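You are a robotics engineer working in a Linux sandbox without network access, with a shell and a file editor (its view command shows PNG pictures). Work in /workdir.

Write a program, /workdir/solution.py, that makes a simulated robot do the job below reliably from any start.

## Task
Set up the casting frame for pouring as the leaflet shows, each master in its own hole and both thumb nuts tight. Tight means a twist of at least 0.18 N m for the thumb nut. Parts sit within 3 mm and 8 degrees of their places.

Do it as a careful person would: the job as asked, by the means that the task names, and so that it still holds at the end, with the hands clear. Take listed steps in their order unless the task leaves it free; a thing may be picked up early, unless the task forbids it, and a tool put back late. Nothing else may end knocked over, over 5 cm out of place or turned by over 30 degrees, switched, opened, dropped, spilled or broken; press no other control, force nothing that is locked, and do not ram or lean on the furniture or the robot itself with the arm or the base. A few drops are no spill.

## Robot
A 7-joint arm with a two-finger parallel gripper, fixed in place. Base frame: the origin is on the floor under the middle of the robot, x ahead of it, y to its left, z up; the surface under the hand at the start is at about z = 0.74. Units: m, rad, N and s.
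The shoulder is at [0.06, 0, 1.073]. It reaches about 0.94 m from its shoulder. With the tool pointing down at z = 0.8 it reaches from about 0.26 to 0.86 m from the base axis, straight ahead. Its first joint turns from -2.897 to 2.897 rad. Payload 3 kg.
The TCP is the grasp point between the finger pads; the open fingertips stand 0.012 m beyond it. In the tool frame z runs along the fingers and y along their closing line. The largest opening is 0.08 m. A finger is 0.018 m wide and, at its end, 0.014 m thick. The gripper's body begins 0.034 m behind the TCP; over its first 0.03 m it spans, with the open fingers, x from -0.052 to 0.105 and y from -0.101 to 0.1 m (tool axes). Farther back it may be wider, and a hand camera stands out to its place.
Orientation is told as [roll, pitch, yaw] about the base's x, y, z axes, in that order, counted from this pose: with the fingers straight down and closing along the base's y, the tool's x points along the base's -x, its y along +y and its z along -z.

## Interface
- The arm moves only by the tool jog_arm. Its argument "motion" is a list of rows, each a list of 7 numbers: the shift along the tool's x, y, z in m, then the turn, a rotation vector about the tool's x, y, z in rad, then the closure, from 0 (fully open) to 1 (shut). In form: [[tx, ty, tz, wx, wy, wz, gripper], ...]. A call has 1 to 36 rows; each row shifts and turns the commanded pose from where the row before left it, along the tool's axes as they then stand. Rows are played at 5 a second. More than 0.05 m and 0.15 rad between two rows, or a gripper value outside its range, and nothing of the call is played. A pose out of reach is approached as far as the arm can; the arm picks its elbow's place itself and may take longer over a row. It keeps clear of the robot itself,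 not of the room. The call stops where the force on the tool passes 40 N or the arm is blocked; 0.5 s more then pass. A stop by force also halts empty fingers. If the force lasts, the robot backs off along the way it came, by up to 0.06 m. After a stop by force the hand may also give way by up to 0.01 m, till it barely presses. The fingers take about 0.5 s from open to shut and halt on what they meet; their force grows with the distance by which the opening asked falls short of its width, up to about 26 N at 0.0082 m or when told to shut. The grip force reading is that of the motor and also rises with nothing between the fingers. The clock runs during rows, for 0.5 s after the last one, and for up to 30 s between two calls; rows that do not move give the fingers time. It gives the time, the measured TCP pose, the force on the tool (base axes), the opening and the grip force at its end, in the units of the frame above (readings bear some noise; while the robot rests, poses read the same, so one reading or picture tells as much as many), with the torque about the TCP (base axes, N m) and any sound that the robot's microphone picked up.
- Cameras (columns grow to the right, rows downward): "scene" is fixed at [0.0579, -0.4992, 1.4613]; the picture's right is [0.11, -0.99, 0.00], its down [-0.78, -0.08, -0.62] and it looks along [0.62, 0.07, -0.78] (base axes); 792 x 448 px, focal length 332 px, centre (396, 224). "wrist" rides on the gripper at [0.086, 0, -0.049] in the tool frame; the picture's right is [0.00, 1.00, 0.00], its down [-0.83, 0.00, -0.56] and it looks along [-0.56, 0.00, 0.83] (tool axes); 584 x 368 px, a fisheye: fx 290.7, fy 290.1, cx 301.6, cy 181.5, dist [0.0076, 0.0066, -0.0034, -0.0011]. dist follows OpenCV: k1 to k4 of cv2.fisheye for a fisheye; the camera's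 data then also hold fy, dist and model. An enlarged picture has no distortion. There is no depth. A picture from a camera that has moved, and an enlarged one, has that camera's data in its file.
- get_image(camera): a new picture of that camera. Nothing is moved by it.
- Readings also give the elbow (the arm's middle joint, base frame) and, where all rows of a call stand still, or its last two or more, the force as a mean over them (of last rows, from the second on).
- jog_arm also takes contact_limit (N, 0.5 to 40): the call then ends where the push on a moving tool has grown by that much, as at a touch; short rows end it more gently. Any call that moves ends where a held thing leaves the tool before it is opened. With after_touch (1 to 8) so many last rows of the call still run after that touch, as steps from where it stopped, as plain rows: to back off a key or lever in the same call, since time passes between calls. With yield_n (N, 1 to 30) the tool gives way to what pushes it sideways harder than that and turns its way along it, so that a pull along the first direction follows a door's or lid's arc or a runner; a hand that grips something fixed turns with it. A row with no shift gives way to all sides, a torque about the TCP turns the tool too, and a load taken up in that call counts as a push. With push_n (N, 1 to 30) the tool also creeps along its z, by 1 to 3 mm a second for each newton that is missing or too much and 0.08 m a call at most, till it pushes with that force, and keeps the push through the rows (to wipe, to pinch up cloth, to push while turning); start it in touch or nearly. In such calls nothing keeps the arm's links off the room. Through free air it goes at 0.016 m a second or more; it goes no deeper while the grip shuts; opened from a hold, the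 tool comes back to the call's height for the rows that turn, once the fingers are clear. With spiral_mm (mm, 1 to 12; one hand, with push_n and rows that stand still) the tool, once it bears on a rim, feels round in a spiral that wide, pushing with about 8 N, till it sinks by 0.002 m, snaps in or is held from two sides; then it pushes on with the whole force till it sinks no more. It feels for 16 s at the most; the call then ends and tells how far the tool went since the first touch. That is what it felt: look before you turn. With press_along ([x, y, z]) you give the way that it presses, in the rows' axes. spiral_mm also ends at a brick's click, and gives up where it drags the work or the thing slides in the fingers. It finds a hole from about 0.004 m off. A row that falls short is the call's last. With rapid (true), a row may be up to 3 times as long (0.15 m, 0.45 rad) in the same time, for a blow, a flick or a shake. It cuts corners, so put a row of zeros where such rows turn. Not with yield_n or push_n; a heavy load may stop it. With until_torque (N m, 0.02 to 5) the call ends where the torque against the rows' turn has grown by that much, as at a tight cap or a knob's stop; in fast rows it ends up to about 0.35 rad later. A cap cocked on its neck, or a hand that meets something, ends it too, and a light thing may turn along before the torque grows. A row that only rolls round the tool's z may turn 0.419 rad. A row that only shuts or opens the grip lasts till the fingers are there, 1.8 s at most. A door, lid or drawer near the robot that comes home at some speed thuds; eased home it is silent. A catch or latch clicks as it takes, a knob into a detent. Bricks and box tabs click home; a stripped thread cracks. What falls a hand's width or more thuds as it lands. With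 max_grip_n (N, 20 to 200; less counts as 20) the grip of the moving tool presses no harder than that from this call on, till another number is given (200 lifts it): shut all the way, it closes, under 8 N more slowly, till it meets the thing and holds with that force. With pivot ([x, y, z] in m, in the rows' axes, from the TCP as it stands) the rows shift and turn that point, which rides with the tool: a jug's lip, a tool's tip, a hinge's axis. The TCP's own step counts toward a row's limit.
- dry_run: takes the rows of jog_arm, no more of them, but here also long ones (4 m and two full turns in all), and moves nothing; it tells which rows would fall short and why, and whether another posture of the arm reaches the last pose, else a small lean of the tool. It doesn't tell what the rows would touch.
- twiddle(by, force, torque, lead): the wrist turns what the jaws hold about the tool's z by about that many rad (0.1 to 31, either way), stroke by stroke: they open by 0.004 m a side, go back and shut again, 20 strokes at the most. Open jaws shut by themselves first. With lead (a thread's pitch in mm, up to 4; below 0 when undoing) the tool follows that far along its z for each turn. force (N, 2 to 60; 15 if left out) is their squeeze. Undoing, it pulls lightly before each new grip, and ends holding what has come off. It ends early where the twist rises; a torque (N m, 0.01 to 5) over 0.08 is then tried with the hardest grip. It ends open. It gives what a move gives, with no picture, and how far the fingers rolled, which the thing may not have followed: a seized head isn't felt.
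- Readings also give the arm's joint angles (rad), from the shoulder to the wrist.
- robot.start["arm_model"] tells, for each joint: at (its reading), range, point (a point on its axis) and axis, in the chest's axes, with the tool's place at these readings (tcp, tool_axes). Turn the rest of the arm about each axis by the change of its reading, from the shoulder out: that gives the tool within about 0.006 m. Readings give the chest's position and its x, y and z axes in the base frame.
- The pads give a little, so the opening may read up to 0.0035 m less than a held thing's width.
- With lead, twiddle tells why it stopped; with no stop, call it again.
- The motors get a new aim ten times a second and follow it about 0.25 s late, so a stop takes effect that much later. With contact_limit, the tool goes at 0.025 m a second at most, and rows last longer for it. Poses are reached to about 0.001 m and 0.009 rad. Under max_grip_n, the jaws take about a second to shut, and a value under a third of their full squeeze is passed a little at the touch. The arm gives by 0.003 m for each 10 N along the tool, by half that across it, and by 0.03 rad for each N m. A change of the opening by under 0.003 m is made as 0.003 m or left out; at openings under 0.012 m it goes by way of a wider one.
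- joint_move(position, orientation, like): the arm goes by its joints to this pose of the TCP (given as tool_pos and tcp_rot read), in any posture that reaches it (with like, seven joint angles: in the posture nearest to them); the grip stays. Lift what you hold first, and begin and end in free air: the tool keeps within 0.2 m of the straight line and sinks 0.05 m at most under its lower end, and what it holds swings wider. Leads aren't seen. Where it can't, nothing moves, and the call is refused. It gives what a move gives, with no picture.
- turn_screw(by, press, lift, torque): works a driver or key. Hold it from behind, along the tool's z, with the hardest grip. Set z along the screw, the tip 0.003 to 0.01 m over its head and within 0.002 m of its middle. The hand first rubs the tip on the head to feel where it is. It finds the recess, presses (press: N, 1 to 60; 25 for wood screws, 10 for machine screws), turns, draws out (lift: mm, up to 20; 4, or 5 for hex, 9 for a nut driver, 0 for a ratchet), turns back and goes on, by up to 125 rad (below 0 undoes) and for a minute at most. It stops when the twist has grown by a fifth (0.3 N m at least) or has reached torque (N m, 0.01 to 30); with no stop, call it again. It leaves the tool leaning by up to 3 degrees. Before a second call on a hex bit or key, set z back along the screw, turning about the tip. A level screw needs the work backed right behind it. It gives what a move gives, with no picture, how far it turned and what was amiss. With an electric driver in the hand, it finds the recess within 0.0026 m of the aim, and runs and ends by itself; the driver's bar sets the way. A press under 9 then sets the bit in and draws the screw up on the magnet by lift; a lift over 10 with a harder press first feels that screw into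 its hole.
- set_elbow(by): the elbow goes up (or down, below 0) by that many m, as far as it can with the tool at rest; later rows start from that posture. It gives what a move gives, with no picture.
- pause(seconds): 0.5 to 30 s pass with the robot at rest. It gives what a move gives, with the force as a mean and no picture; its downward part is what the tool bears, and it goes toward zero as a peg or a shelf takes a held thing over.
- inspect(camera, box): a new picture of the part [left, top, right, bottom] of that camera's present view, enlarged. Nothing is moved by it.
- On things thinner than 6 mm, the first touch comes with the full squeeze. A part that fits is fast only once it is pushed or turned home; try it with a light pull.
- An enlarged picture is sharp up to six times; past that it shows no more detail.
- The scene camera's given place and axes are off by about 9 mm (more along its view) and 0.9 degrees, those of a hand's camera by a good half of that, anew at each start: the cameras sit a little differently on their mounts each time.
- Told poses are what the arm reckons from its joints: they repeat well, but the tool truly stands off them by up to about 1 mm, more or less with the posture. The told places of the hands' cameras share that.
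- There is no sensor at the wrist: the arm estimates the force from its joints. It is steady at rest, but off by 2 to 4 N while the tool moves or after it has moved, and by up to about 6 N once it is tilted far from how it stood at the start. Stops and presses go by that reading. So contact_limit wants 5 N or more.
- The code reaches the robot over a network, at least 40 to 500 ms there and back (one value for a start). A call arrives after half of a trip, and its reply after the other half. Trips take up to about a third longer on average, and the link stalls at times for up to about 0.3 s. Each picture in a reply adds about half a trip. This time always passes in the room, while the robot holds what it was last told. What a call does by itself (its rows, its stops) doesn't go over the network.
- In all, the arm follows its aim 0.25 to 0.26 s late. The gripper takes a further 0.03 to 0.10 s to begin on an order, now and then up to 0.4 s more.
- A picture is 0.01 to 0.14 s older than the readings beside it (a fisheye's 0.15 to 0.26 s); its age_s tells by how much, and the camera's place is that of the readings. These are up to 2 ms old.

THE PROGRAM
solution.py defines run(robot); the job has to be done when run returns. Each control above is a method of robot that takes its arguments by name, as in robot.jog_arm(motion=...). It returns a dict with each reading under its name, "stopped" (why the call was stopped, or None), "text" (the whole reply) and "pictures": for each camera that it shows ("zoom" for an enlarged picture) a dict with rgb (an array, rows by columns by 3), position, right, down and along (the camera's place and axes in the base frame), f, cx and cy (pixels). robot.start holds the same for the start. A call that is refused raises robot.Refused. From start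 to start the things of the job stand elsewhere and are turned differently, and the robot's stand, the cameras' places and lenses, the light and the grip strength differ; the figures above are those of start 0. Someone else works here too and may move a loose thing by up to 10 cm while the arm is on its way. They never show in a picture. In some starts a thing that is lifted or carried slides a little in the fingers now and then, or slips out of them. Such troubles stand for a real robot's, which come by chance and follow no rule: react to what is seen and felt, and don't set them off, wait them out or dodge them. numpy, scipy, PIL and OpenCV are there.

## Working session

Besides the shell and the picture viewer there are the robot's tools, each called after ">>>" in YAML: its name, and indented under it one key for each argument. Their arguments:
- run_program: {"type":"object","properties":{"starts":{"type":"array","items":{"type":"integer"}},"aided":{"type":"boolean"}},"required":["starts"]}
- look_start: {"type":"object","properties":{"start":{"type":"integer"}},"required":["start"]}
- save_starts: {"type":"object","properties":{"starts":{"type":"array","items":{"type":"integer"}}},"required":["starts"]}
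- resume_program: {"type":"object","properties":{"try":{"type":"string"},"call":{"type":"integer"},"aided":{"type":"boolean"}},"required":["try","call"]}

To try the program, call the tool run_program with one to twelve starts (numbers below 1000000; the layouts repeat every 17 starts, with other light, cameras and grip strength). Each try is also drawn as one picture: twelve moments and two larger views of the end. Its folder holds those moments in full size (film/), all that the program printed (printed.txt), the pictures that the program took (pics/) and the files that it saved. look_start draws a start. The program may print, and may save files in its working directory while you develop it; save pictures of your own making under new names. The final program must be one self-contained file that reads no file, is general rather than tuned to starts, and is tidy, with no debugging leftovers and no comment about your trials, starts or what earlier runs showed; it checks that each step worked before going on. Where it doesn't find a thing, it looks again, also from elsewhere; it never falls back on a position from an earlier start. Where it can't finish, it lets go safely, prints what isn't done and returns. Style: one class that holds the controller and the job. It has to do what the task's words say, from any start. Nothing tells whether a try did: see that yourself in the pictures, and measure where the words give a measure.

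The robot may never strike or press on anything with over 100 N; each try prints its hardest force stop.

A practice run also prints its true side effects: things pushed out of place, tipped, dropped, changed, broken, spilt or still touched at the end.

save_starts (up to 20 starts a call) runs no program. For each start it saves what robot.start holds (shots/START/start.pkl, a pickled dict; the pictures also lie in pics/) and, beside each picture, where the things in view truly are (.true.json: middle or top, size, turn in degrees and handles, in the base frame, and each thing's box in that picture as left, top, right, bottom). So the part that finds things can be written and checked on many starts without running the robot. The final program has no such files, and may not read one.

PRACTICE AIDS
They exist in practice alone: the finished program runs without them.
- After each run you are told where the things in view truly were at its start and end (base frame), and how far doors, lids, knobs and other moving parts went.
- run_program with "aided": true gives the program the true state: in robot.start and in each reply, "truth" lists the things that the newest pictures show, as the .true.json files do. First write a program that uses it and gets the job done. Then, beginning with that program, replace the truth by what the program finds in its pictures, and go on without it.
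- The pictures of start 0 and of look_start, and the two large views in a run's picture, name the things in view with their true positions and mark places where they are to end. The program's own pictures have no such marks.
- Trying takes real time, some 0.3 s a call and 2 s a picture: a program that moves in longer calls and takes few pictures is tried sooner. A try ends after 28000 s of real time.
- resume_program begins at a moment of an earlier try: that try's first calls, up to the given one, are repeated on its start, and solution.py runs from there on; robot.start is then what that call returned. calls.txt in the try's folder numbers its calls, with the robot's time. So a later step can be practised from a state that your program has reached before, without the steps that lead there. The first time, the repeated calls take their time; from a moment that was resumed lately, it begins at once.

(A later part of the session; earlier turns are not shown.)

```bash
cd /workdir && cat src/e_survey.py
```

```text
    # ---- Finding things

    def votes(self, views, height, names):
        """For each colour, the share of the pictures that show it over each cell of the map, at this height."""
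        points = GRID + (self.table + height) * UP
        hits = {name: np.zeros(GRID.shape[:2], np.float32) for name in {*names, "wood", "grey"}}
        for view in views:
            near = norm(points - self.camera(view)[:3, 3]) < 0.6
            pixels, misleading = self.project(view, points[near]), self.lookalikes(view)
            for name in hits:
                hidden = misleading if name in names else self.hand_cover(view)
                hits[name][near] += self.look_up(self.colour(view, name) > hidden, pixels, 0)
        plain = hits["wood"] + hits["grey"] + 0.6
        return {name: hits[name] / (plain + hits[name] * (name not in ("wood", "grey", "white"))) for name in hits}

    @staticmethod
    def spots(template, yaws, count, apart=0.016):
        """The best places for a template, which is a list of maps, each with a weight and a rectangle in mm."""
        size = int(max(np.hypot(max(-x0, x1), max(-y0, y1)) for _, _, x0, x1, y0, y1 in template) * MM / CELL) + 1
        offsets = np.stack(np.meshgrid(*[np.arange(-size, size + 1) * CELL / MM] * 2, [0]), -1)[:, :, 0]
        best, best_yaw = np.full(GRID.shape[:2], -np.inf), np.zeros(GRID.shape[:2])
        for yaw in np.radians(yaws):
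            x, y, _ = np.moveaxis(carry(upright((0, 0, 0), -yaw), offsets), -1, 0)
            score = 0
            for votes, weight, x0, x1, y0, y1 in template:
                kernel = np.clip(np.minimum.reduce([x - x0, x1 - x, y - y0, y1 - y]) * MM / CELL + 0.5, 0, 1)
                score = score + cv2.filter2D(votes, -1, weight * kernel / kernel.sum(), borderType=cv2.BORDER_CONSTANT)
            best_yaw[score > best], best = yaw, np.maximum(score, best)
        found = []
        for _ in range(count):
            cell = np.unravel_index(best.argmax(), best.shape)
            found.append((best[cell], upright(GRID[cell], best_yaw[cell])))
            local = carry(inverse(found[-1][1]), GRID)
            best[(np.abs(local[..., 0]) < max(apart, template[0][3] * MM)) & (np.abs(local[..., 1]) < apart)] = -np.inf
        return found

    def showing(self, views, point, count=4):
        """Of the pictures in which the hand leaves a point free, those that show it largest."""
        views = [view for view in views if not self.look_up(self.hand_cover(view), self.project(view, point), 1)]
        return sorted(views, key=lambda view: self.metres_per_pixel(view, point))[:count]

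    def plate_spots(self, views, yaws):
        """Poses at which the maps show a rectangle of the plate's size with a red label."""
        votes = self.votes(views, PLATE_TOP, ["label"])
        template = [(votes["grey"], 1, -122, 122, -70, 70), (votes["wood"], -1, -122, 122, -70, 70),
                    (votes["label"], 1, -24, 24, -66, -54), (votes["wood"], 0.5, -145, 145, -95, 95)]
        return [shifted(spot, self.table * UP) for score, spot in self.spots(template, yaws, 3, 0.05) if score > 0.4]

    def spot_plate(self, views):
        """Takes the plate to be the first spot whose edges and label the pictures confirm. Tells whether there is one."""
        for spot in self.plate_spots(views, range(0, 360, 4)):
            for view in self.showing(views, spot[:3, 3], 2):
                plate, agreement, _ = self.fit_plate([view], spot, FREE)
                if agreement > 0.5 and self.filling(LABEL, [view], [self.hand_cover(view)], plate) > 0.4:
                    self.plate = upright((*plate[:2, 3], self.table), yaw_of(plate))
                    return True
        return False

    def follow_plate(self, views):
        """Finds the plate again, where it was or where it has been moved to."""
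        before = self.plate
        if not self.track_plate(self.showing(views, before[:3, 3], 3)):
            for spot in self.plate_spots(views, np.degrees(yaw_of(before)) + np.arange(-60, 61, 4)):
                self.move_plate(spot)
                if self.track_plate(self.showing(views, spot[:3, 3], 3)):
                    return
            self.move_plate(before)

    def spot_leaflet(self, views, wood, grey):
        """Looks for the leaflet's foot, a straight end of the bare wood somewhere beyond the plate."""
        wood = np.where((np.abs(carry(inverse(self.plate), GRID)[..., :2]) < [0.125, 0.075]).all(-1), 0.8, wood).astype(np.float32)
        template = [(wood, -1, -205, 205, 4, 60), (wood, 1, -210, 210, -24, -4), (grey, 0.5, -205, 205, 4, 30),
                    (wood, 0.5, 220, 250, -10, 40), (wood, 0.5, -250, -220, -10, 40)]
        bearing = np.degrees(polar(self.plate[:3, 3])[0])
        (score, spot), = self.spots(template, bearing - 90 + np.arange(-70, 70, 2), 1)
        if score > 0.8:
            spot = shifted(spot, self.table * UP)
            views = self.showing(views, spot[:3, 3])
            self.leaflet = self.fit(LEAFLET, views, [self.hand_cover(view) for view in views], spot, (9, 9, 0.1, 0.1, 0.1, 3))[0]

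    def candidates(self, shape, votes):
        """Poses at which the maps suggest a part of this sort."""
        def poses(template, yaws, count, height=0):
            return [shifted(spot, (self.table + height * MM) * UP) for score, spot in self.spots(template, yaws, count) if score > 0.2]

        maps = {height: layer[shape.colour] * self.in_workspace(GRID) for height, layer in votes.items()}
        half, yaws = shape.radius / MM, range(0, 180, 3)
        if shape.family == "wall":
            filled = (maps[22] + maps[34] + 2 * maps[72]) / 4
            yield from poses([(filled, 1, -half, half, -3, 3), (filled, -0.5, -half - 30, half + 30, -16, 16)], yaws, 7, 6)
            for height in 10, 34, 90:
                for spot in poses([(maps[height], 1, -half, half, -30, 30), (maps[height], -1, -half - 30, half + 30, -66, 66)], yaws, 2, height):
                    yield spot @ pose(turn=(np.pi / 2, 0, 0)) @ pose(-shape.middle)
        elif shape.family == "bar":
            on_frame = maps[90] * (norm((GRID - self.plate[:3, 3])[..., :2]) < 0.16)
            for dark, count, height in (maps[10], 6, 0), (on_frame, 1, 81):
                yield from poses([(dark, 1, -half, half, -9, 9), (dark, -1, -150, 150, -30, 30)], yaws, count, height)
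        else:
            filled = np.maximum.reduce([maps[10], maps[22], maps[34]])
            yield from poses([(filled, 1, -6, 6, -6, 6), (filled, -1, -34, 34, -34, 34)], [0], 14)

    def off_leaflet(self, points, margin):
        """Whether points are this far before or beside the leaflet."""
        if self.leaflet is None:
            return True
        x, y, _ = np.moveaxis(carry(inverse(self.leaflet), points), -1, 0)
        return (np.abs(x) > 0.21 + margin) | (y < -margin)

    def in_workspace(self, points):
        return (norm((points - SHOULDER)[..., :2]) < 0.97) & self.off_leaflet(points, 0)

    def is_vacant(self, point):
        """Whether a part that is still to be found could have its middle here."""
        known = [(part.kind, carry(inverse(part.pose), point)) for part in self.parts if part.pose is not None]
        return self.in_workspace(point) and all(
            norm(local - shape.middle) > 13 * MM and norm(local - shape.skin).min() > 5 * MM for shape, local in known)

    def map_table(self, views):
        """Finds the leaflet, the table's bare wood, and the grey racks that stand on it."""
        floor = self.votes(views, 0, [])
        self.spot_leaflet(views, floor["wood"], floor["grey"])
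        self.bare = cv2.morphologyEx(np.uint8(floor["wood"] > 0.6), cv2.MORPH_CLOSE, np.ones((3, 3)))
        grey = cv2.morphologyEx(np.uint8(self.votes(views, PLATE_TOP, [])["grey"] > 0.55), cv2.MORPH_CLOSE, np.ones((3, 3)))
        self.raised = grey & cv2.dilate(cv2.erode(grey, np.ones((9, 9))), np.ones((13, 13))) & self.off_leaflet(GRID, 35 * MM)

    def spot_parts(self, views, least):
        """Gives each part that is not in place the pose that suits the pictures, if that has at least this score.

        Failing a better one, a part is taken to be where it was last seen. Places where it was missed count least.
        """
        loose = [part for part in self.parts if not part.done]
        votes = {height: self.votes(views, height * MM, {part.kind.colour for part in loose}) for height in (10, 22, 34, 72, 90)}
        last_seen = [(part.name, part.pose) for part in loose if part.pose is not None]
        for part in loose:
            part.pose = None
        for name in sorted({part.name for part in loose}, key=lambda name: (-KINDS[name].radius, name)):
            shape, wanted = KINDS[name], [part for part in loose if part.name == name]
            misses = [missed for part in wanted for missed in part.missed]
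            doubtful = [(seen, 0.5) for sort, seen in last_seen if sort == name]
            expected = [self.plate @ part.place for part in wanted if part.tried] + [seen for seen, _ in doubtful]
            for spot in chain(expected, self.candidates(shape, votes)):
                point = carry(spot, shape.middle)
                shown = self.showing(views, point)
                if len(shown) > 1 and self.is_vacant(point):
                    placed, score = self.fit_anew(shape, shown, point, [spot])
                    score *= 0.8 ** sum(norm(carry(placed, shape.middle) - carry(missed, shape.middle)) < 20 * MM for missed in misses)
                    if score > 0.65:
                        self.assign(wanted, placed)
                    elif score >= least:
                        doubtful.append((placed, score))
                if not wanted:
                    break
            for placed, _ in sorted(doubtful, key=lambda fit: -fit[1]):
                self.assign(wanted, placed)

    def assign(self, wanted, placed):
        """Hands a pose to one of the wanted parts of a sort: to the one whose place it is, if there is one."""
        if wanted and self.is_vacant(carry(placed, wanted[0].kind.middle)):
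            at_place = [norm((self.plate @ part.place - placed)[:3, 3]) < 15 * MM for part in wanted]
            wanted.pop(int(np.argmax(at_place))).pose = placed

    def find_plate(self):
        """Sweeps the table till the plate shows, then measures it and the camera's mount from several sides."""
        for bearing in 0, 0.6, -0.6, 0.3, -0.3, 1.1, -1.1, 1.6, -1.6:
            views = []
            for distance, lean in SWEEPS[0][2][:2 if abs(bearing) < 1 else 1]:
                self.travel(from_course([bearing, distance, self.table + 0.24, 0, lean, 0]))
                views.append(self.snap())
            self.balance(views)
            if self.spot_plate(views):
                middle = carry(self.plate, PLATE_TOP * UP)
                views = []
                for swing, side, lean in CALIBRATION_VIEWS:
                    tools = [about(SHOULDER, swing * UP) @ self.viewpoint(middle, 0.27, side * share, lean) for share in (1, 0.7, 0.4)]
                    views += self.look_from(tools, middle, 0.14)
                if self.calibrate(views):
                    self.table = self.plate[2, 3]
                    return
                self.mount, self.plate = np.eye(4), None
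        raise Unfinished("the plate was not found")

    def survey(self):
        """Looks the table over, from other places each time, till all parts are found."""
        if self.bare is None:
            self.find_plate()
        views = self.frame_views()
        for (shift, wide, rings), least in zip(SWEEPS, (0.42, 0.42, 0.35)):
            centre = polar(self.plate[:3, 3])[0] + shift
            for way, (distance, lean) in zip((0.36, -0.3), rings):
                for bearing in centre + wide * way * np.arange(-2, 3):
                    self.travel(from_course([bearing, distance, self.table + 0.23, 0, lean, 2 * shift]))
                    views.append(self.snap())
            self.balance(views)
            self.follow_plate(views)
            self.map_table(views)
            self.spot_parts(views, least)
            if all(part.pose is not None for part in self.parts):
                return

    def move_plate(self, plate):
        for part in self.parts:
            if part.done:
                part.pose = plate @ inverse(self.plate) @ part.pose
        self.plate = plate

    def track_plate(self, views):
        """Follows the plate's small moves, by its edges or by the walls that hide them. Tells whether it was seen."""
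        if not views:
            return False
        boxed = [part for part in self.parts if part.done and part.kind.family in ("master", "wall")]
        walls = [part for part in boxed if part.kind.family == "wall"]
        if len(walls) < 3:
            plate, agreement, _ = self.fit_plate(views, self.plate)
        else:
            frame = SimpleNamespace(colour="teal or orange", sunk=20 * MM,
                                    pieces=[carry(wall.place, piece) for wall in walls for piece in wall.kind.pieces])
            plate, agreement = self.fit(frame, views, [self.cover(view, None, *boxed) for view in views], self.plate, LEVEL)
        if agreement > 0.4:
            self.move_plate(upright((*plate[:2, 3], self.table), yaw_of(plate)))
        return agreement > 0.4

    @staticmethod
    def viewpoint(point, distance, side, lean):
        """The tool pose from which the camera looks at a point."""
        tool = upright((0, 0, 0), polar(point)[0] + side) @ pose(turn=(0, lean, 0)) @ FINGERS_DOWN
        camera = tool @ CAMERA
        return shifted(tool, point - distance * camera[:3, 2] - camera[:3, 3])

    def look_from(self, tools, point, radius, subject=None):
        """A list with one enlarged picture, from the first of these poses that is free and has a clear view."""
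        tools = np.array(tools)
        relief = self.relief(point, subject)
        costs = self.hindrance(shifted(tools, -20 * MM * UP), np.full(len(tools), 0.08), relief)
        costs[~self.postures(tools)[1] | (tools[:, 2, 3] < self.table + 0.135)] = np.inf
        if subject is not None:
            sight = point + np.linspace(0.06, 0.7, 60)[:, None] * ((tools @ CAMERA)[:, None, :3, 3] - point)
            costs += 3 * (self.clearance(sight, relief)[0] < 0)
        if not np.isfinite(costs).any():
            return []
        self.travel(tools[np.argmin(costs + 0.01 * np.arange(len(tools)))])
        return [self.snap(point, radius)]

    def close_ups(self, point, radius, subject):
        """Enlarged pictures of a point from the left, the front and the right."""
        views = []
        oblique = (1.0, 0.1), (1.4, 0.3), (0.8, -0.1), (1.0, 0.45), (0.6, -0.3), (0.4, -0.5)
        choices = [oblique, [(0, lean) for lean in (-0.25, 0, 0.3, -0.45, -0.6)], [(-side, lean) for side, lean in oblique]]
        for choice in choices[::1 if to_course(self.tool())[5] > 0 else -1]:
            tools = [self.viewpoint(point, distance, *way) for way in choice for distance in (0.24, 0.3)]
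            views += self.look_from(tools, point, radius, subject)
        return views

    def frame_views(self):
        return self.close_ups(carry(self.plate, 50 * MM * UP), 0.13, None)

    def locate(self, part):
        """Measures a part from close by."""
        shape = part.kind
        point = carry(part.pose, shape.middle)
        views = self.close_ups(point, shape.radius + 25 * MM, part)
        if len(views) < 2:
            raise Setback(f"the {part.name} can't be seen from two sides")
        place = self.plate @ part.place
        expected = [part.pose, place] if norm((place - part.pose)[:3, 3]) < 15 * MM else [part.pose]
        placed, score = self.fit_anew(shape, views, point, expected, part)
        if score < 0.5:
            self.lose(part, "is not where it was")
        part.pose = placed

    @staticmethod
    def lose(part, how):
        part.missed.append(part.pose)
        part.pose = None
        raise Setback(f"the {part.name} {how}")
```

```bash
cd /workdir && cat src/f_plan.py
```

```text
    # ---- Planning grasps

    def relief(self, centre, without=None, margins=(2, 6), size=500):
        """Height maps in mm cells of all that stands around a point, widened by a tight and by a roomy margin."""
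        origin = np.r_[centre[:2] - size / 2 * MM, 0]
        heights = np.full((size, size), self.table, np.float32)
        if self.raised is not None:
            cells = (origin[:2] + np.stack(np.meshgrid(np.arange(size), np.arange(size)), -1) * MM - GRID[0, 0, :2]) / CELL
            heights += PLATE_TOP * self.look_up(self.raised, cells, 0)
        things = [(part.pose, part.kind.skin) for part in self.parts if part is not without and part is not self.held]
        for placed, points in [*things, (self.plate, PLATE_SKIN), (self.leaflet, LEAFLET.skin)]:
            if placed is not None:
                points = carry(placed, points)
                cells = np.round((points - origin)[:, :2] / MM).astype(int)
                inside = ((cells >= 0) & (cells < size)).all(1)
                np.maximum.at(heights, (cells[inside, 1], cells[inside, 0]), points[inside, 2].astype(np.float32))
        return origin, [cv2.dilate(heights, cv2.getStructuringElement(cv2.MORPH_ELLIPSE, (2 * margin + 1,) * 2))
                        for margin in margins]

    def clearance(self, points, relief):
        """How high the lowest of each row of points is over the tight and over the roomy map."""
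        origin, maps = relief
        columns, rows = np.moveaxis(np.clip(np.round((points - origin)[..., :2] / MM), 0, len(maps[0]) - 1).astype(int), -1, 0)
        return [(points[..., 2] - heights[rows, columns]).min(-1) for heights in maps]

    def hindrance(self, tools, openings, relief):
        """For hands that come straight down to these poses: 0 with room to spare, more if tight, infinite if they hit."""
        costs = np.zeros(len(tools))
        for first in range(0, len(tools), 200):
            some = slice(first, first + 200)
            points = (HAND + openings[some, None, None] * HAND_TRAVEL) @ tools[some, :3, :3].transpose(0, 2, 1) + tools[some, None, :3, 3]
            tight, roomy = self.clearance(points, relief)
            body = self.clearance(points[:, -len(BODY):], relief)[1]
            squeeze = np.interp(roomy / MM, (0, 1.2, 4), (1.2, 0.4, 0)) + np.interp(body / MM, (2, 9), (0.8, 0))
            costs[some] = np.where((tight > 1.2 * MM) & (body > 2 * MM), squeeze, np.inf)
        return costs

    def effort(self, tools, openings, relief):
        """The hindrance of these tool poses, with a cost for lean and for postures near the arm's limits."""
        costs = self.hindrance(tools, openings, relief)
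        free = np.flatnonzero(np.isfinite(costs) & (tools[:, 2, 2] < 0.1))
        costs[np.setdiff1d(np.arange(len(tools)), free)] = np.inf
        if len(free):
            angles, reached = self.postures(tools[free])
            _, _, axes, points = self.links(angles)
            for aside in -0.06, 0, 0.06:
                reached &= self.clearance(WRIST + (points + aside * axes)[:, 5:6], relief)[1] > 0
            strain = 0.25 * np.abs(angles[:, 6] + 0.3) + 2 * np.maximum(0, 1.0 - angles[:, 3]) + np.arccos(-tools[free, 2, 2].clip(-1, 1))
            costs[free] += np.where(reached, strain, np.inf)
        return costs

    @staticmethod
    def grasp(contact, yaw, pitch, depth, width, cost, lean=0.0, aside=0.0):
        """A grasp in a part's frame that meets the contact point this far beyond and beside the TCP."""
        tool = upright(contact, yaw) @ pose(turn=(0, pitch, 0)) @ pose(turn=(lean, 0, 0)) @ FINGERS_DOWN @ pose((aside, 0, -depth))
        return SimpleNamespace(tool=tool, contact=np.array(contact), width=width, cost=cost + abs(pitch) + 100 * abs(aside))

    @staticmethod
    def bulges(points):
        """Where pads that close along y would meet a figure squarely: the middle, the width and a cost for each place."""
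        found = []
        for level in np.arange(52, 6, -1.5) * MM:
            band = points[np.abs(points[:, 2] - level) < 4 * MM]
            if len(band) < 30:
                continue
            sinkings = [(side * band[:, 1]).max() - side * band[:, 1] for side in (1, -1)]
            left, right = (band[sinking < 0.3 * MM].mean(0) for sinking in sinkings)
            small, large = sorted((sinking < MM).sum() for sinking in sinkings)
            contact, width, skew = (left + right) / 2, left[1] - right[1], norm((left - right)[[0, 2]])
            if width > 10 * MM and skew < 0.3 * width and abs(contact[2] - level) < 2 * MM:
                doubtful = skew > 0.25 * width or large > 2.5 * small
                found.append((contact, width, 6 * skew / width + 6 * MM / width + 4 / small + 3 * doubtful))
        found.sort(key=lambda bulge: bulge[2] > 3)
        distinct = []
        for bulge in found:
            if all(abs(bulge[0][2] - other[0][2]) > 2.5 * MM for other in distinct):
                distinct.append(bulge)
        return distinct

    @staticmethod
    def fits_between(shape, grasp):
        """Whether nothing of a small part meets the fingers before the grasp's contact points do, or meets the palm."""
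        x, y, z = carry(inverse(grasp.tool), shape.skin).T
        between = (np.abs(x) < 10 * MM) & (z < 12.5 * MM)
        return z.min() > -31 * MM and (np.abs(y) - 5 * MM * (z < -7 * MM))[between].max() < grasp.width / 2 + 0.6 * MM

    def figure_grasps(self, shape, yaws, pitches, asides, depths, worst):
        """Grasps whose pads meet a master or a nut at two opposite bulges and nowhere else."""
        grasps = []
        for yaw in np.radians(yaws):
            bulges = self.bulges(carry(upright((0, 0, 0), -yaw * bool(shape.turns)), shape.skin))
            grasps += [self.grasp(carry(upright((0, 0, 0), yaw), contact), yaw, np.radians(pitch), depth * MM, width,
                                  cost + 0.06 * abs(depth - 3), aside=aside * MM)
                       for (contact, width, cost), pitch, aside, depth in product(bulges, pitches, asides, depths)
                       if cost < worst and contact[2] < shape.highest_grip]
        return [grasp for grasp in grasps if self.fits_between(shape, grasp)]

    def wall_grasps(self, shape):
        """Grasps by the faces at the top, and, for a wall that lies flat, by the long edges."""
        top, ways, end = 2 * shape.middle[2], (0, np.pi), (shape.radius - 6 * MM) // (9 * MM)
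        choices = product(np.arange(-end, end + 1) * 9 * MM, ways, np.radians(PITCHES), (0, 4 * MM), (0, -0.06, 0.06))
        return ([self.grasp((x, 0, top - 4 * MM), yaw, pitch, depth, 6 * MM, 25 * abs(x) + 100 * depth + 3 * abs(pitch) + 40 * abs(lean), lean)
                 for x, yaw, pitch, depth, lean in choices]
                + [self.grasp((x * MM, 0, top / 2), yaw, 0, 10.4 * MM, top, abs(x) / 30, lean)
                   for x, yaw, lean in product((0, -15, 15, -30, 30), ways, (-np.pi / 2, np.pi / 2))])

    def grasps(self, part):
        """The grasps for a part. For a small one that lies, they are those whose closing line is about level."""
        shape = part.kind
        level = round(np.degrees(np.arctan2(*part.pose[2, 1::-1]))) if shape.small and tilt_of(part.pose) > 0.5 else None
        if (part.name, level) not in self.known_grasps:
            if shape.family == "wall":
                grasps = self.wall_grasps(shape)
            elif shape.family == "bar":
                choices = product(np.arange(-45, 46, 15) * MM, (0, np.pi), np.radians(PITCHES[:7]), (7.5 * MM, 10 * MM))
                grasps = [self.grasp((x, 0, 6 * MM), yaw, pitch, depth, 20 * MM, 40 * abs(x) + 100 * depth) for x, yaw, pitch, depth in choices]
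            elif level is None:
                grasps = self.figure_grasps(shape, range(0, 360, 15), PITCHES, (0,), (2, 5, 7.5, 9), 3)
            else:
                grasps = [grasp for side in (1, -1) for grasp in self.figure_grasps(
                    shape, level + 90 - 90 * side + np.array([0, -7, 7]), side * np.arange(20, 182, 7), (0, -5.5, 5.5), (3, 7.5, 9.5), 9)]
            self.known_grasps[part.name, level] = grasps
        return self.known_grasps[part.name, level]

    def parking_spots(self, part):
        """Bare places on the table, within easy reach, the roomiest and nearest first."""
        bare = self.bare.copy()
        for other in self.parts:
            if other.pose is not None and other is not self.held:
                columns, rows = np.round((carry(other.pose, other.kind.skin) - GRID[0, 0])[:, :2].T / CELL).astype(int)
                bare[rows.clip(0, len(bare) - 1), columns.clip(0, bare.shape[1] - 1)] = 0
        room = cv2.distanceTransform(bare, cv2.DIST_L2, 5) * CELL
        distance = norm(GRID - SHOULDER)
        merit = np.minimum(room, 0.13) - 0.06 * norm((GRID - part.pose[:3, 3])[..., :2]) - 0.5 * np.maximum(np.abs(distance - 0.58) - 0.1, 0)
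        merit[(room < 35 * MM) | (distance < 0.36) | (distance > 0.76)] = -np.inf
        spots = []
        while len(spots) < 8 and np.isfinite(merit).any():
            spots.append(GRID[np.unravel_index(merit.argmax(), merit.shape)])
            merit[norm(GRID - spots[-1]) < 0.08] = -np.inf
        return spots

    def parking_poses(self, part, attitude):
        """For each parking spot, the poses in which a part would rest there in this attitude, turned all useful ways."""
        shape = part.kind
        attitude = pose(turn=turn_of(attitude)) @ pose(-shape.middle)
        lift = self.table - carry(attitude, shape.corners)[:, 2].min()
        for spot in self.parking_spots(part):
            poses = np.array([upright(spot + lift * UP, yaw) @ attitude for yaw in np.arange(24) * np.pi / 12])
            relief = self.relief(spot, part)
            points = np.array([carry(placed, shape.skin[::7]) for placed in poses])
            free = (self.clearance(points, relief)[1] > -MM) & self.look_up(self.bare, (points - GRID[0, 0])[..., :2] / CELL, 0).all(1)
            if free.any() and tilt_of(attitude) > 0.5:
                counts = self.righting_grasps(part, poses, relief) * free
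                free &= counts >= (0.8 if shape.small else 0.4) * counts.max()
            if free.any():
                yield poses[free], relief

    def righting_grasps(self, part, poses, relief):
        """For each pose of a part on its side, how many grasps from towards its top the arm could make."""
        grasps = [grasp for grasp in self.grasps(part) if grasp.tool[2, 2] < -0.3 and carry(poses[0] @ grasp.tool, HAND[::9])[:, 2].min() > self.table]
        grasps = grasps[::len(grasps) // 60 + 1]
        if not grasps:
            return np.zeros(len(poses))
        tools = np.array([placed @ grasp.tool for placed in poses for grasp in grasps])
        costs = self.effort(tools, np.tile([grasp.width + RELEASE for grasp in grasps], len(poses)), relief)
        return np.isfinite(costs).reshape(len(poses), -1).sum(1)

    def best_pairing(self, grasps, costs, goals, relief):
        """The cheapest grasp and goal with which the hand has room at the goal, or None."""
        order = np.argsort(costs)[:np.isfinite(costs).sum()]
        batch = max(1, 500 // len(goals))
        for first in range(0, len(order), batch):
            some = order[first:first + batch]
            tools = np.array([goal @ grasps[index].tool for index in some for goal in goals])
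            openings = np.repeat([grasps[index].width + RELEASE for index in some], len(goals))
            totals = self.effort(tools, openings, relief).reshape(len(some), -1) + costs[some, None]
            if np.isfinite(totals).any():
                row, column = np.unravel_index(totals.argmin(), totals.shape)
                return grasps[some[row]], goals[column]
        return None

    def grasp_costs(self, part):
        """What each grasp costs where the part is now; those like one that was tried before cost more."""
        grasps = self.grasps(part)
        tools, widths = np.array([grasp.tool for grasp in grasps]), np.array([grasp.width for grasp in grasps])
        overhang = 16 * MM * np.tan(np.arcsin(min(abs(part.pose[2, 1]), 0.85))) * (part.kind.family == "wall")
        openings = np.minimum(widths + RELEASE + MM + 2 * overhang, 0.08)
        costs = self.effort(part.pose @ tools, openings, self.relief(part.pose[:3, 3])) + [grasp.cost for grasp in grasps]
        for tried in part.tried:
            near = norm(np.array([grasp.contact for grasp in grasps]) - tried.contact) < 3 * MM
            costs += 0.4 * (near & (np.abs(tools[:, :3, 1] @ tried.tool[:3, 1]) > 0.93))
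        return costs

    def plan_placing(self, part, costs):
        """A grasp that suits both where the part is and its place in the frame, with that place; or None."""
        shape, grasps, place = part.kind, self.grasps(part), self.plate @ part.place
        twins = np.array([place @ upright((0, 0, 0), spin) for spin in np.linspace(0, 2 * np.pi, shape.turns or 24, endpoint=False)])
        steep = np.array([-grasp.tool[2, 2] for grasp in grasps]) > (0.99 if shape.family == "nut" else 0.8)
        return self.best_pairing(grasps, np.where(steep, costs, np.inf), twins, self.relief(place[:3, 3], part))

    def choose_hinge(self, part):
        """Gives a nut that lies upside down the slightest tilt, towards the side from which the leaning hand gets at it best."""
        def cost(placed):
            part.pose = placed
            return (self.grasp_costs(part) + [20 * (grasp.tool[2, 2] > 0.72) for grasp in self.grasps(part)]).min()

        middle, over = carry(part.pose, part.kind.middle), pose(turn=(0, np.pi - 0.003, 0)) @ pose(-part.kind.middle)
        part.pose = min((upright(middle, yaw) @ over for yaw in np.arange(12) * np.pi / 6), key=cost)

    def rests(self, part):
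        """The attitudes in which a part may be set down, best first, each with the swivel between the pads that it takes."""
        yield np.eye(4), 0
        if part.kind.small:
            yield np.eye(4), SWIVEL
        if part.kind.family == "wall" and abs(part.pose[2, 1]) > 0.7:
            yield pose(turn=(0, np.pi / 2, 0)), 0
        if part.kind.small and tilt_of(part.pose) > 1.85:
            hinge = np.cross(part.pose[:3, 2], UP)
            yield pose(turn=hinge / (norm(hinge) + 1e-12) * (tilt_of(part.pose) - 1.72)) @ part.pose, 0
        yield part.pose, 0

    def swivelled(self, grasp, angle):
        """What becomes of a grasp when the part's top swivels towards the hand by this angle."""
        turn = -np.sign(grasp.tool[2, 0]) * angle * grasp.tool[:3, 1]
        return SimpleNamespace(tool=about(grasp.contact, turn) @ grasp.tool, width=grasp.width, first=grasp)

    def plan_parking(self, part, grasps, costs):
        """A grasp and the pose at a roomy spot in which the part is to meet the table; or None."""
        grasps, costs = [grasp for grasp, cost in zip(grasps, costs) if np.isfinite(cost)], costs[np.isfinite(costs)]
        for attitude, swivel in self.rests(part):
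            ends = [self.swivelled(grasp, swivel) for grasp in grasps]
            allowed = [carry(pose(turn=turn_of(attitude)), -end.tool[:3, 2])[2] > -0.1
                       and (swivel == 0 or self.fits_between(part.kind, end)) for end in ends]
            for poses, relief in islice(self.parking_poses(part, attitude), 4 * any(allowed)):
                pairing = self.best_pairing(ends, np.where(allowed, costs, np.inf), poses, relief)
                if pairing:
                    end, goal = pairing
                    return end.first, goal @ end.tool @ inverse(end.first.tool)
        return None

    def free_run(self, points, way, centre, without, longest):
        """How far these points of a thing can slide this way, short of running into something. They may graze it."""
        origin, (heights,) = self.relief(centre, without, margins=(1,))
        cores = origin, [cv2.erode(heights, np.ones((5, 5))) - 2 * MM]
        runs = np.arange(0, longest + 7 * MM, 2 * MM)
        inside = self.clearance((points + runs[:, None, None] * way)[:, :, None], cores)[0] < 0
        blocked = (inside & ~inside[0]).any(1)
        return runs[blocked.argmax()] - 6 * MM if blocked.any() else longest

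    def hooks(self, points, middle, yaw, opening, lowest):
        """Poses of the fingers just behind these points of a thing, from which they would draw it along a heading."""
        along, across, height = carry(inverse(upright((*middle[:2], self.table), yaw)), points).T
        hooks = []
        for aside, lift, pitch in product(np.arange(-120, 121, 15) * MM if opening else [0], np.arange(lowest, height.max(), 4 * MM),
                                          np.radians(PITCHES[::2])):
            met = (np.abs(across - aside) < opening / 2 + 14 * MM) & (height > lift + 2 * MM)
            if met.any():
                behind = ((height - lift) * np.tan(pitch) - along)[met].max() + 7 * MM
                edge = carry(upright((*middle[:2], self.table), yaw), (-behind, aside, lift))
                hooks += [self.grasp(edge, yaw + turn, side * pitch, 12 * MM, opening, 20 * abs(aside) + 80 * lift, aside=side * 9 * MM)
                          for side, turn in ((1, 0), (-1, np.pi))]
        return hooks

    def plan_raking(self, part):
        """A pose behind a loose part, the pull that draws it nearer and into the open, and the fingers' opening; or None.

        The bar on its side is hooked high, so that it tips over.
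        """
        shape = part.kind
        if tilt_of(part.pose) < 0.2 and part.pose[2, 3] > self.table + 3 * MM:
            return None
        tipping = shape.family == "bar" and abs(part.pose[2, 1]) > 0.7
        middle, points = carry(part.pose, shape.middle), carry(part.pose, shape.skin[::len(shape.skin) // 1500 + 1])
        everything, others = self.relief(middle), self.relief(middle, part)
        bare = others[1][0] < self.table + MM
        room = np.minimum((ndimage.distance_transform_edt(bare) - ndimage.distance_transform_edt(~bare)) * MM, 0.04)
        pulls = []
        for yaw in yaw_of(part.pose) + np.radians((90, 270) if tipping else np.arange(0, 360, 15 if shape.small else 90)):
            run = self.free_run(points, heading(yaw), middle, part, 50 * MM)
            ends = points + run * heading(yaw)
            merit = self.look_up(room, (ends - others[0])[:, :2] / MM, 0).mean() - max(0, abs(polar(ends.mean(0))[1] - 0.58) - 0.12)
            if run > 12 * MM:
                pulls.append((merit, yaw, (run + 7 * MM) * heading(yaw)))
        for _, yaw, pull in sorted(pulls, key=lambda pull: -pull[0])[:len(pulls) // 2 + 1]:
            opening = RAKE * (np.ptp(points @ heading(yaw + np.pi / 2)) > 0.1)
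            hooks = self.hooks(points, middle, yaw, opening, (14 if tipping else 3) * MM)
            tools, openings = np.array([hook.tool for hook in hooks]), np.full(len(hooks), opening)
            costs = self.effort(tools, openings, everything) + [hook.cost for hook in hooks]
            for share in 0.2, 0.4, 0.6, 0.8, 1:
                costs += self.hindrance(shifted(tools, share * pull), openings, others) / 5
            if np.isfinite(costs).any():
                return tools[costs.argmin()], pull, opening
        return None

    def sliding_route(self, part):
        """The shifts, in steps of a centimetre, by which a wall that lies gets to where it can be grasped by its edges."""
        shape, middle = part.kind, carry(part.pose, part.kind.middle)
        flat = (upright((*middle[:2], self.table + 3 * MM), yaw_of(part.pose))
                @ pose(turn=(np.sign(part.pose[2, 1]) * np.pi / 2, 0, 0)) @ pose(-shape.middle))
        shifts = np.stack(np.meshgrid(*[np.arange(-30, 31) * 10 * MM] * 2, [0]), -1)[:, :, 0]
        relief = self.relief(middle, part, size=900)
        overlap = (self.clearance((carry(flat, shape.skin[::47]) + shifts[:, :, None])[..., None, :], relief)[0] < -MM).mean(-1)
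        distance = norm((middle + shifts - SHOULDER)[..., :2])
        tolls = np.where(overlap < overlap[30, 30] + 0.015, 1 + 100 * overlap + 100 * np.maximum(0, distance - 0.75), np.inf)
        totals = np.where(norm(shifts) < MM, 0, np.inf)
        for _ in range(70):
            totals = np.minimum(totals, ndimage.minimum_filter(totals, 3) + tolls)
        ends = np.isfinite(totals) & (overlap == 0) & (norm(shifts) > 15 * MM) & (np.abs(distance - 0.58) < 0.2)
        ends &= self.look_up(cv2.dilate(self.bare, np.ones((19, 19))), (middle + shifts - GRID[0, 0])[..., :2] / CELL, 0) > 0
        tools = np.array([flat @ grasp.tool for grasp in self.grasps(part) if (flat @ grasp.tool)[2, 2] < -0.99])
        for maps, cell in product((self.relief(middle, part, (9, 9), 900), relief), np.argwhere(ends)[np.argsort(totals[ends])]):
            if np.isfinite(self.effort(shifted(tools, shifts[tuple(cell)]), np.full(len(tools), 0.08), maps)).sum() >= 3:
                route, totals = [], np.pad(totals, 1, constant_values=np.inf)
                while totals[tuple(cell + 1)] > 0:
                    route.append(shifts[tuple(cell)])
                    cell = cell + np.unravel_index(totals[cell[0]:cell[0] + 3, cell[1]:cell[1] + 3].argmin(), (3, 3)) - 1
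                return route[::-1]
        return []

    def plan_dragging(self, part):
        """A pose of the parted fingertips over a wall that lies, and the shifts along which they are to slide it; or None."""
        shape, route = part.kind, self.sliding_route(part)
        middle = carry(part.pose, shape.middle)
        choices = product((0, -0.4 * shape.radius, 0.4 * shape.radius), (6 * MM, 10 * MM, 14 * MM), np.arange(8) * np.pi / 4, np.radians(PITCHES[:5]))
        presses = [self.grasp(middle + x * part.pose[:3, 0] + lift * UP, yaw_of(part.pose) + yaw, pitch, 12 * MM, RAKE / 2,
                              30 * abs(x) + 20 * lift + 0.3 * abs(np.cos(yaw))) for x, lift, yaw, pitch in choices]
        tools, openings = np.array([press.tool for press in presses]), np.full(len(presses), RAKE / 2)
        costs = self.effort(tools, openings, self.relief(middle)) + [press.cost for press in presses]
        others = self.relief(middle, part, size=900)
        for count in range(2, len(route) + 2, 2):
            further = costs + self.effort(shifted(tools, route[:count][-1]), openings, others) / len(route)
            if not np.isfinite(further).any():
                route = route[:count - 2]
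                break
            costs = further
        return (tools[costs.argmin()], route) if route else None
```

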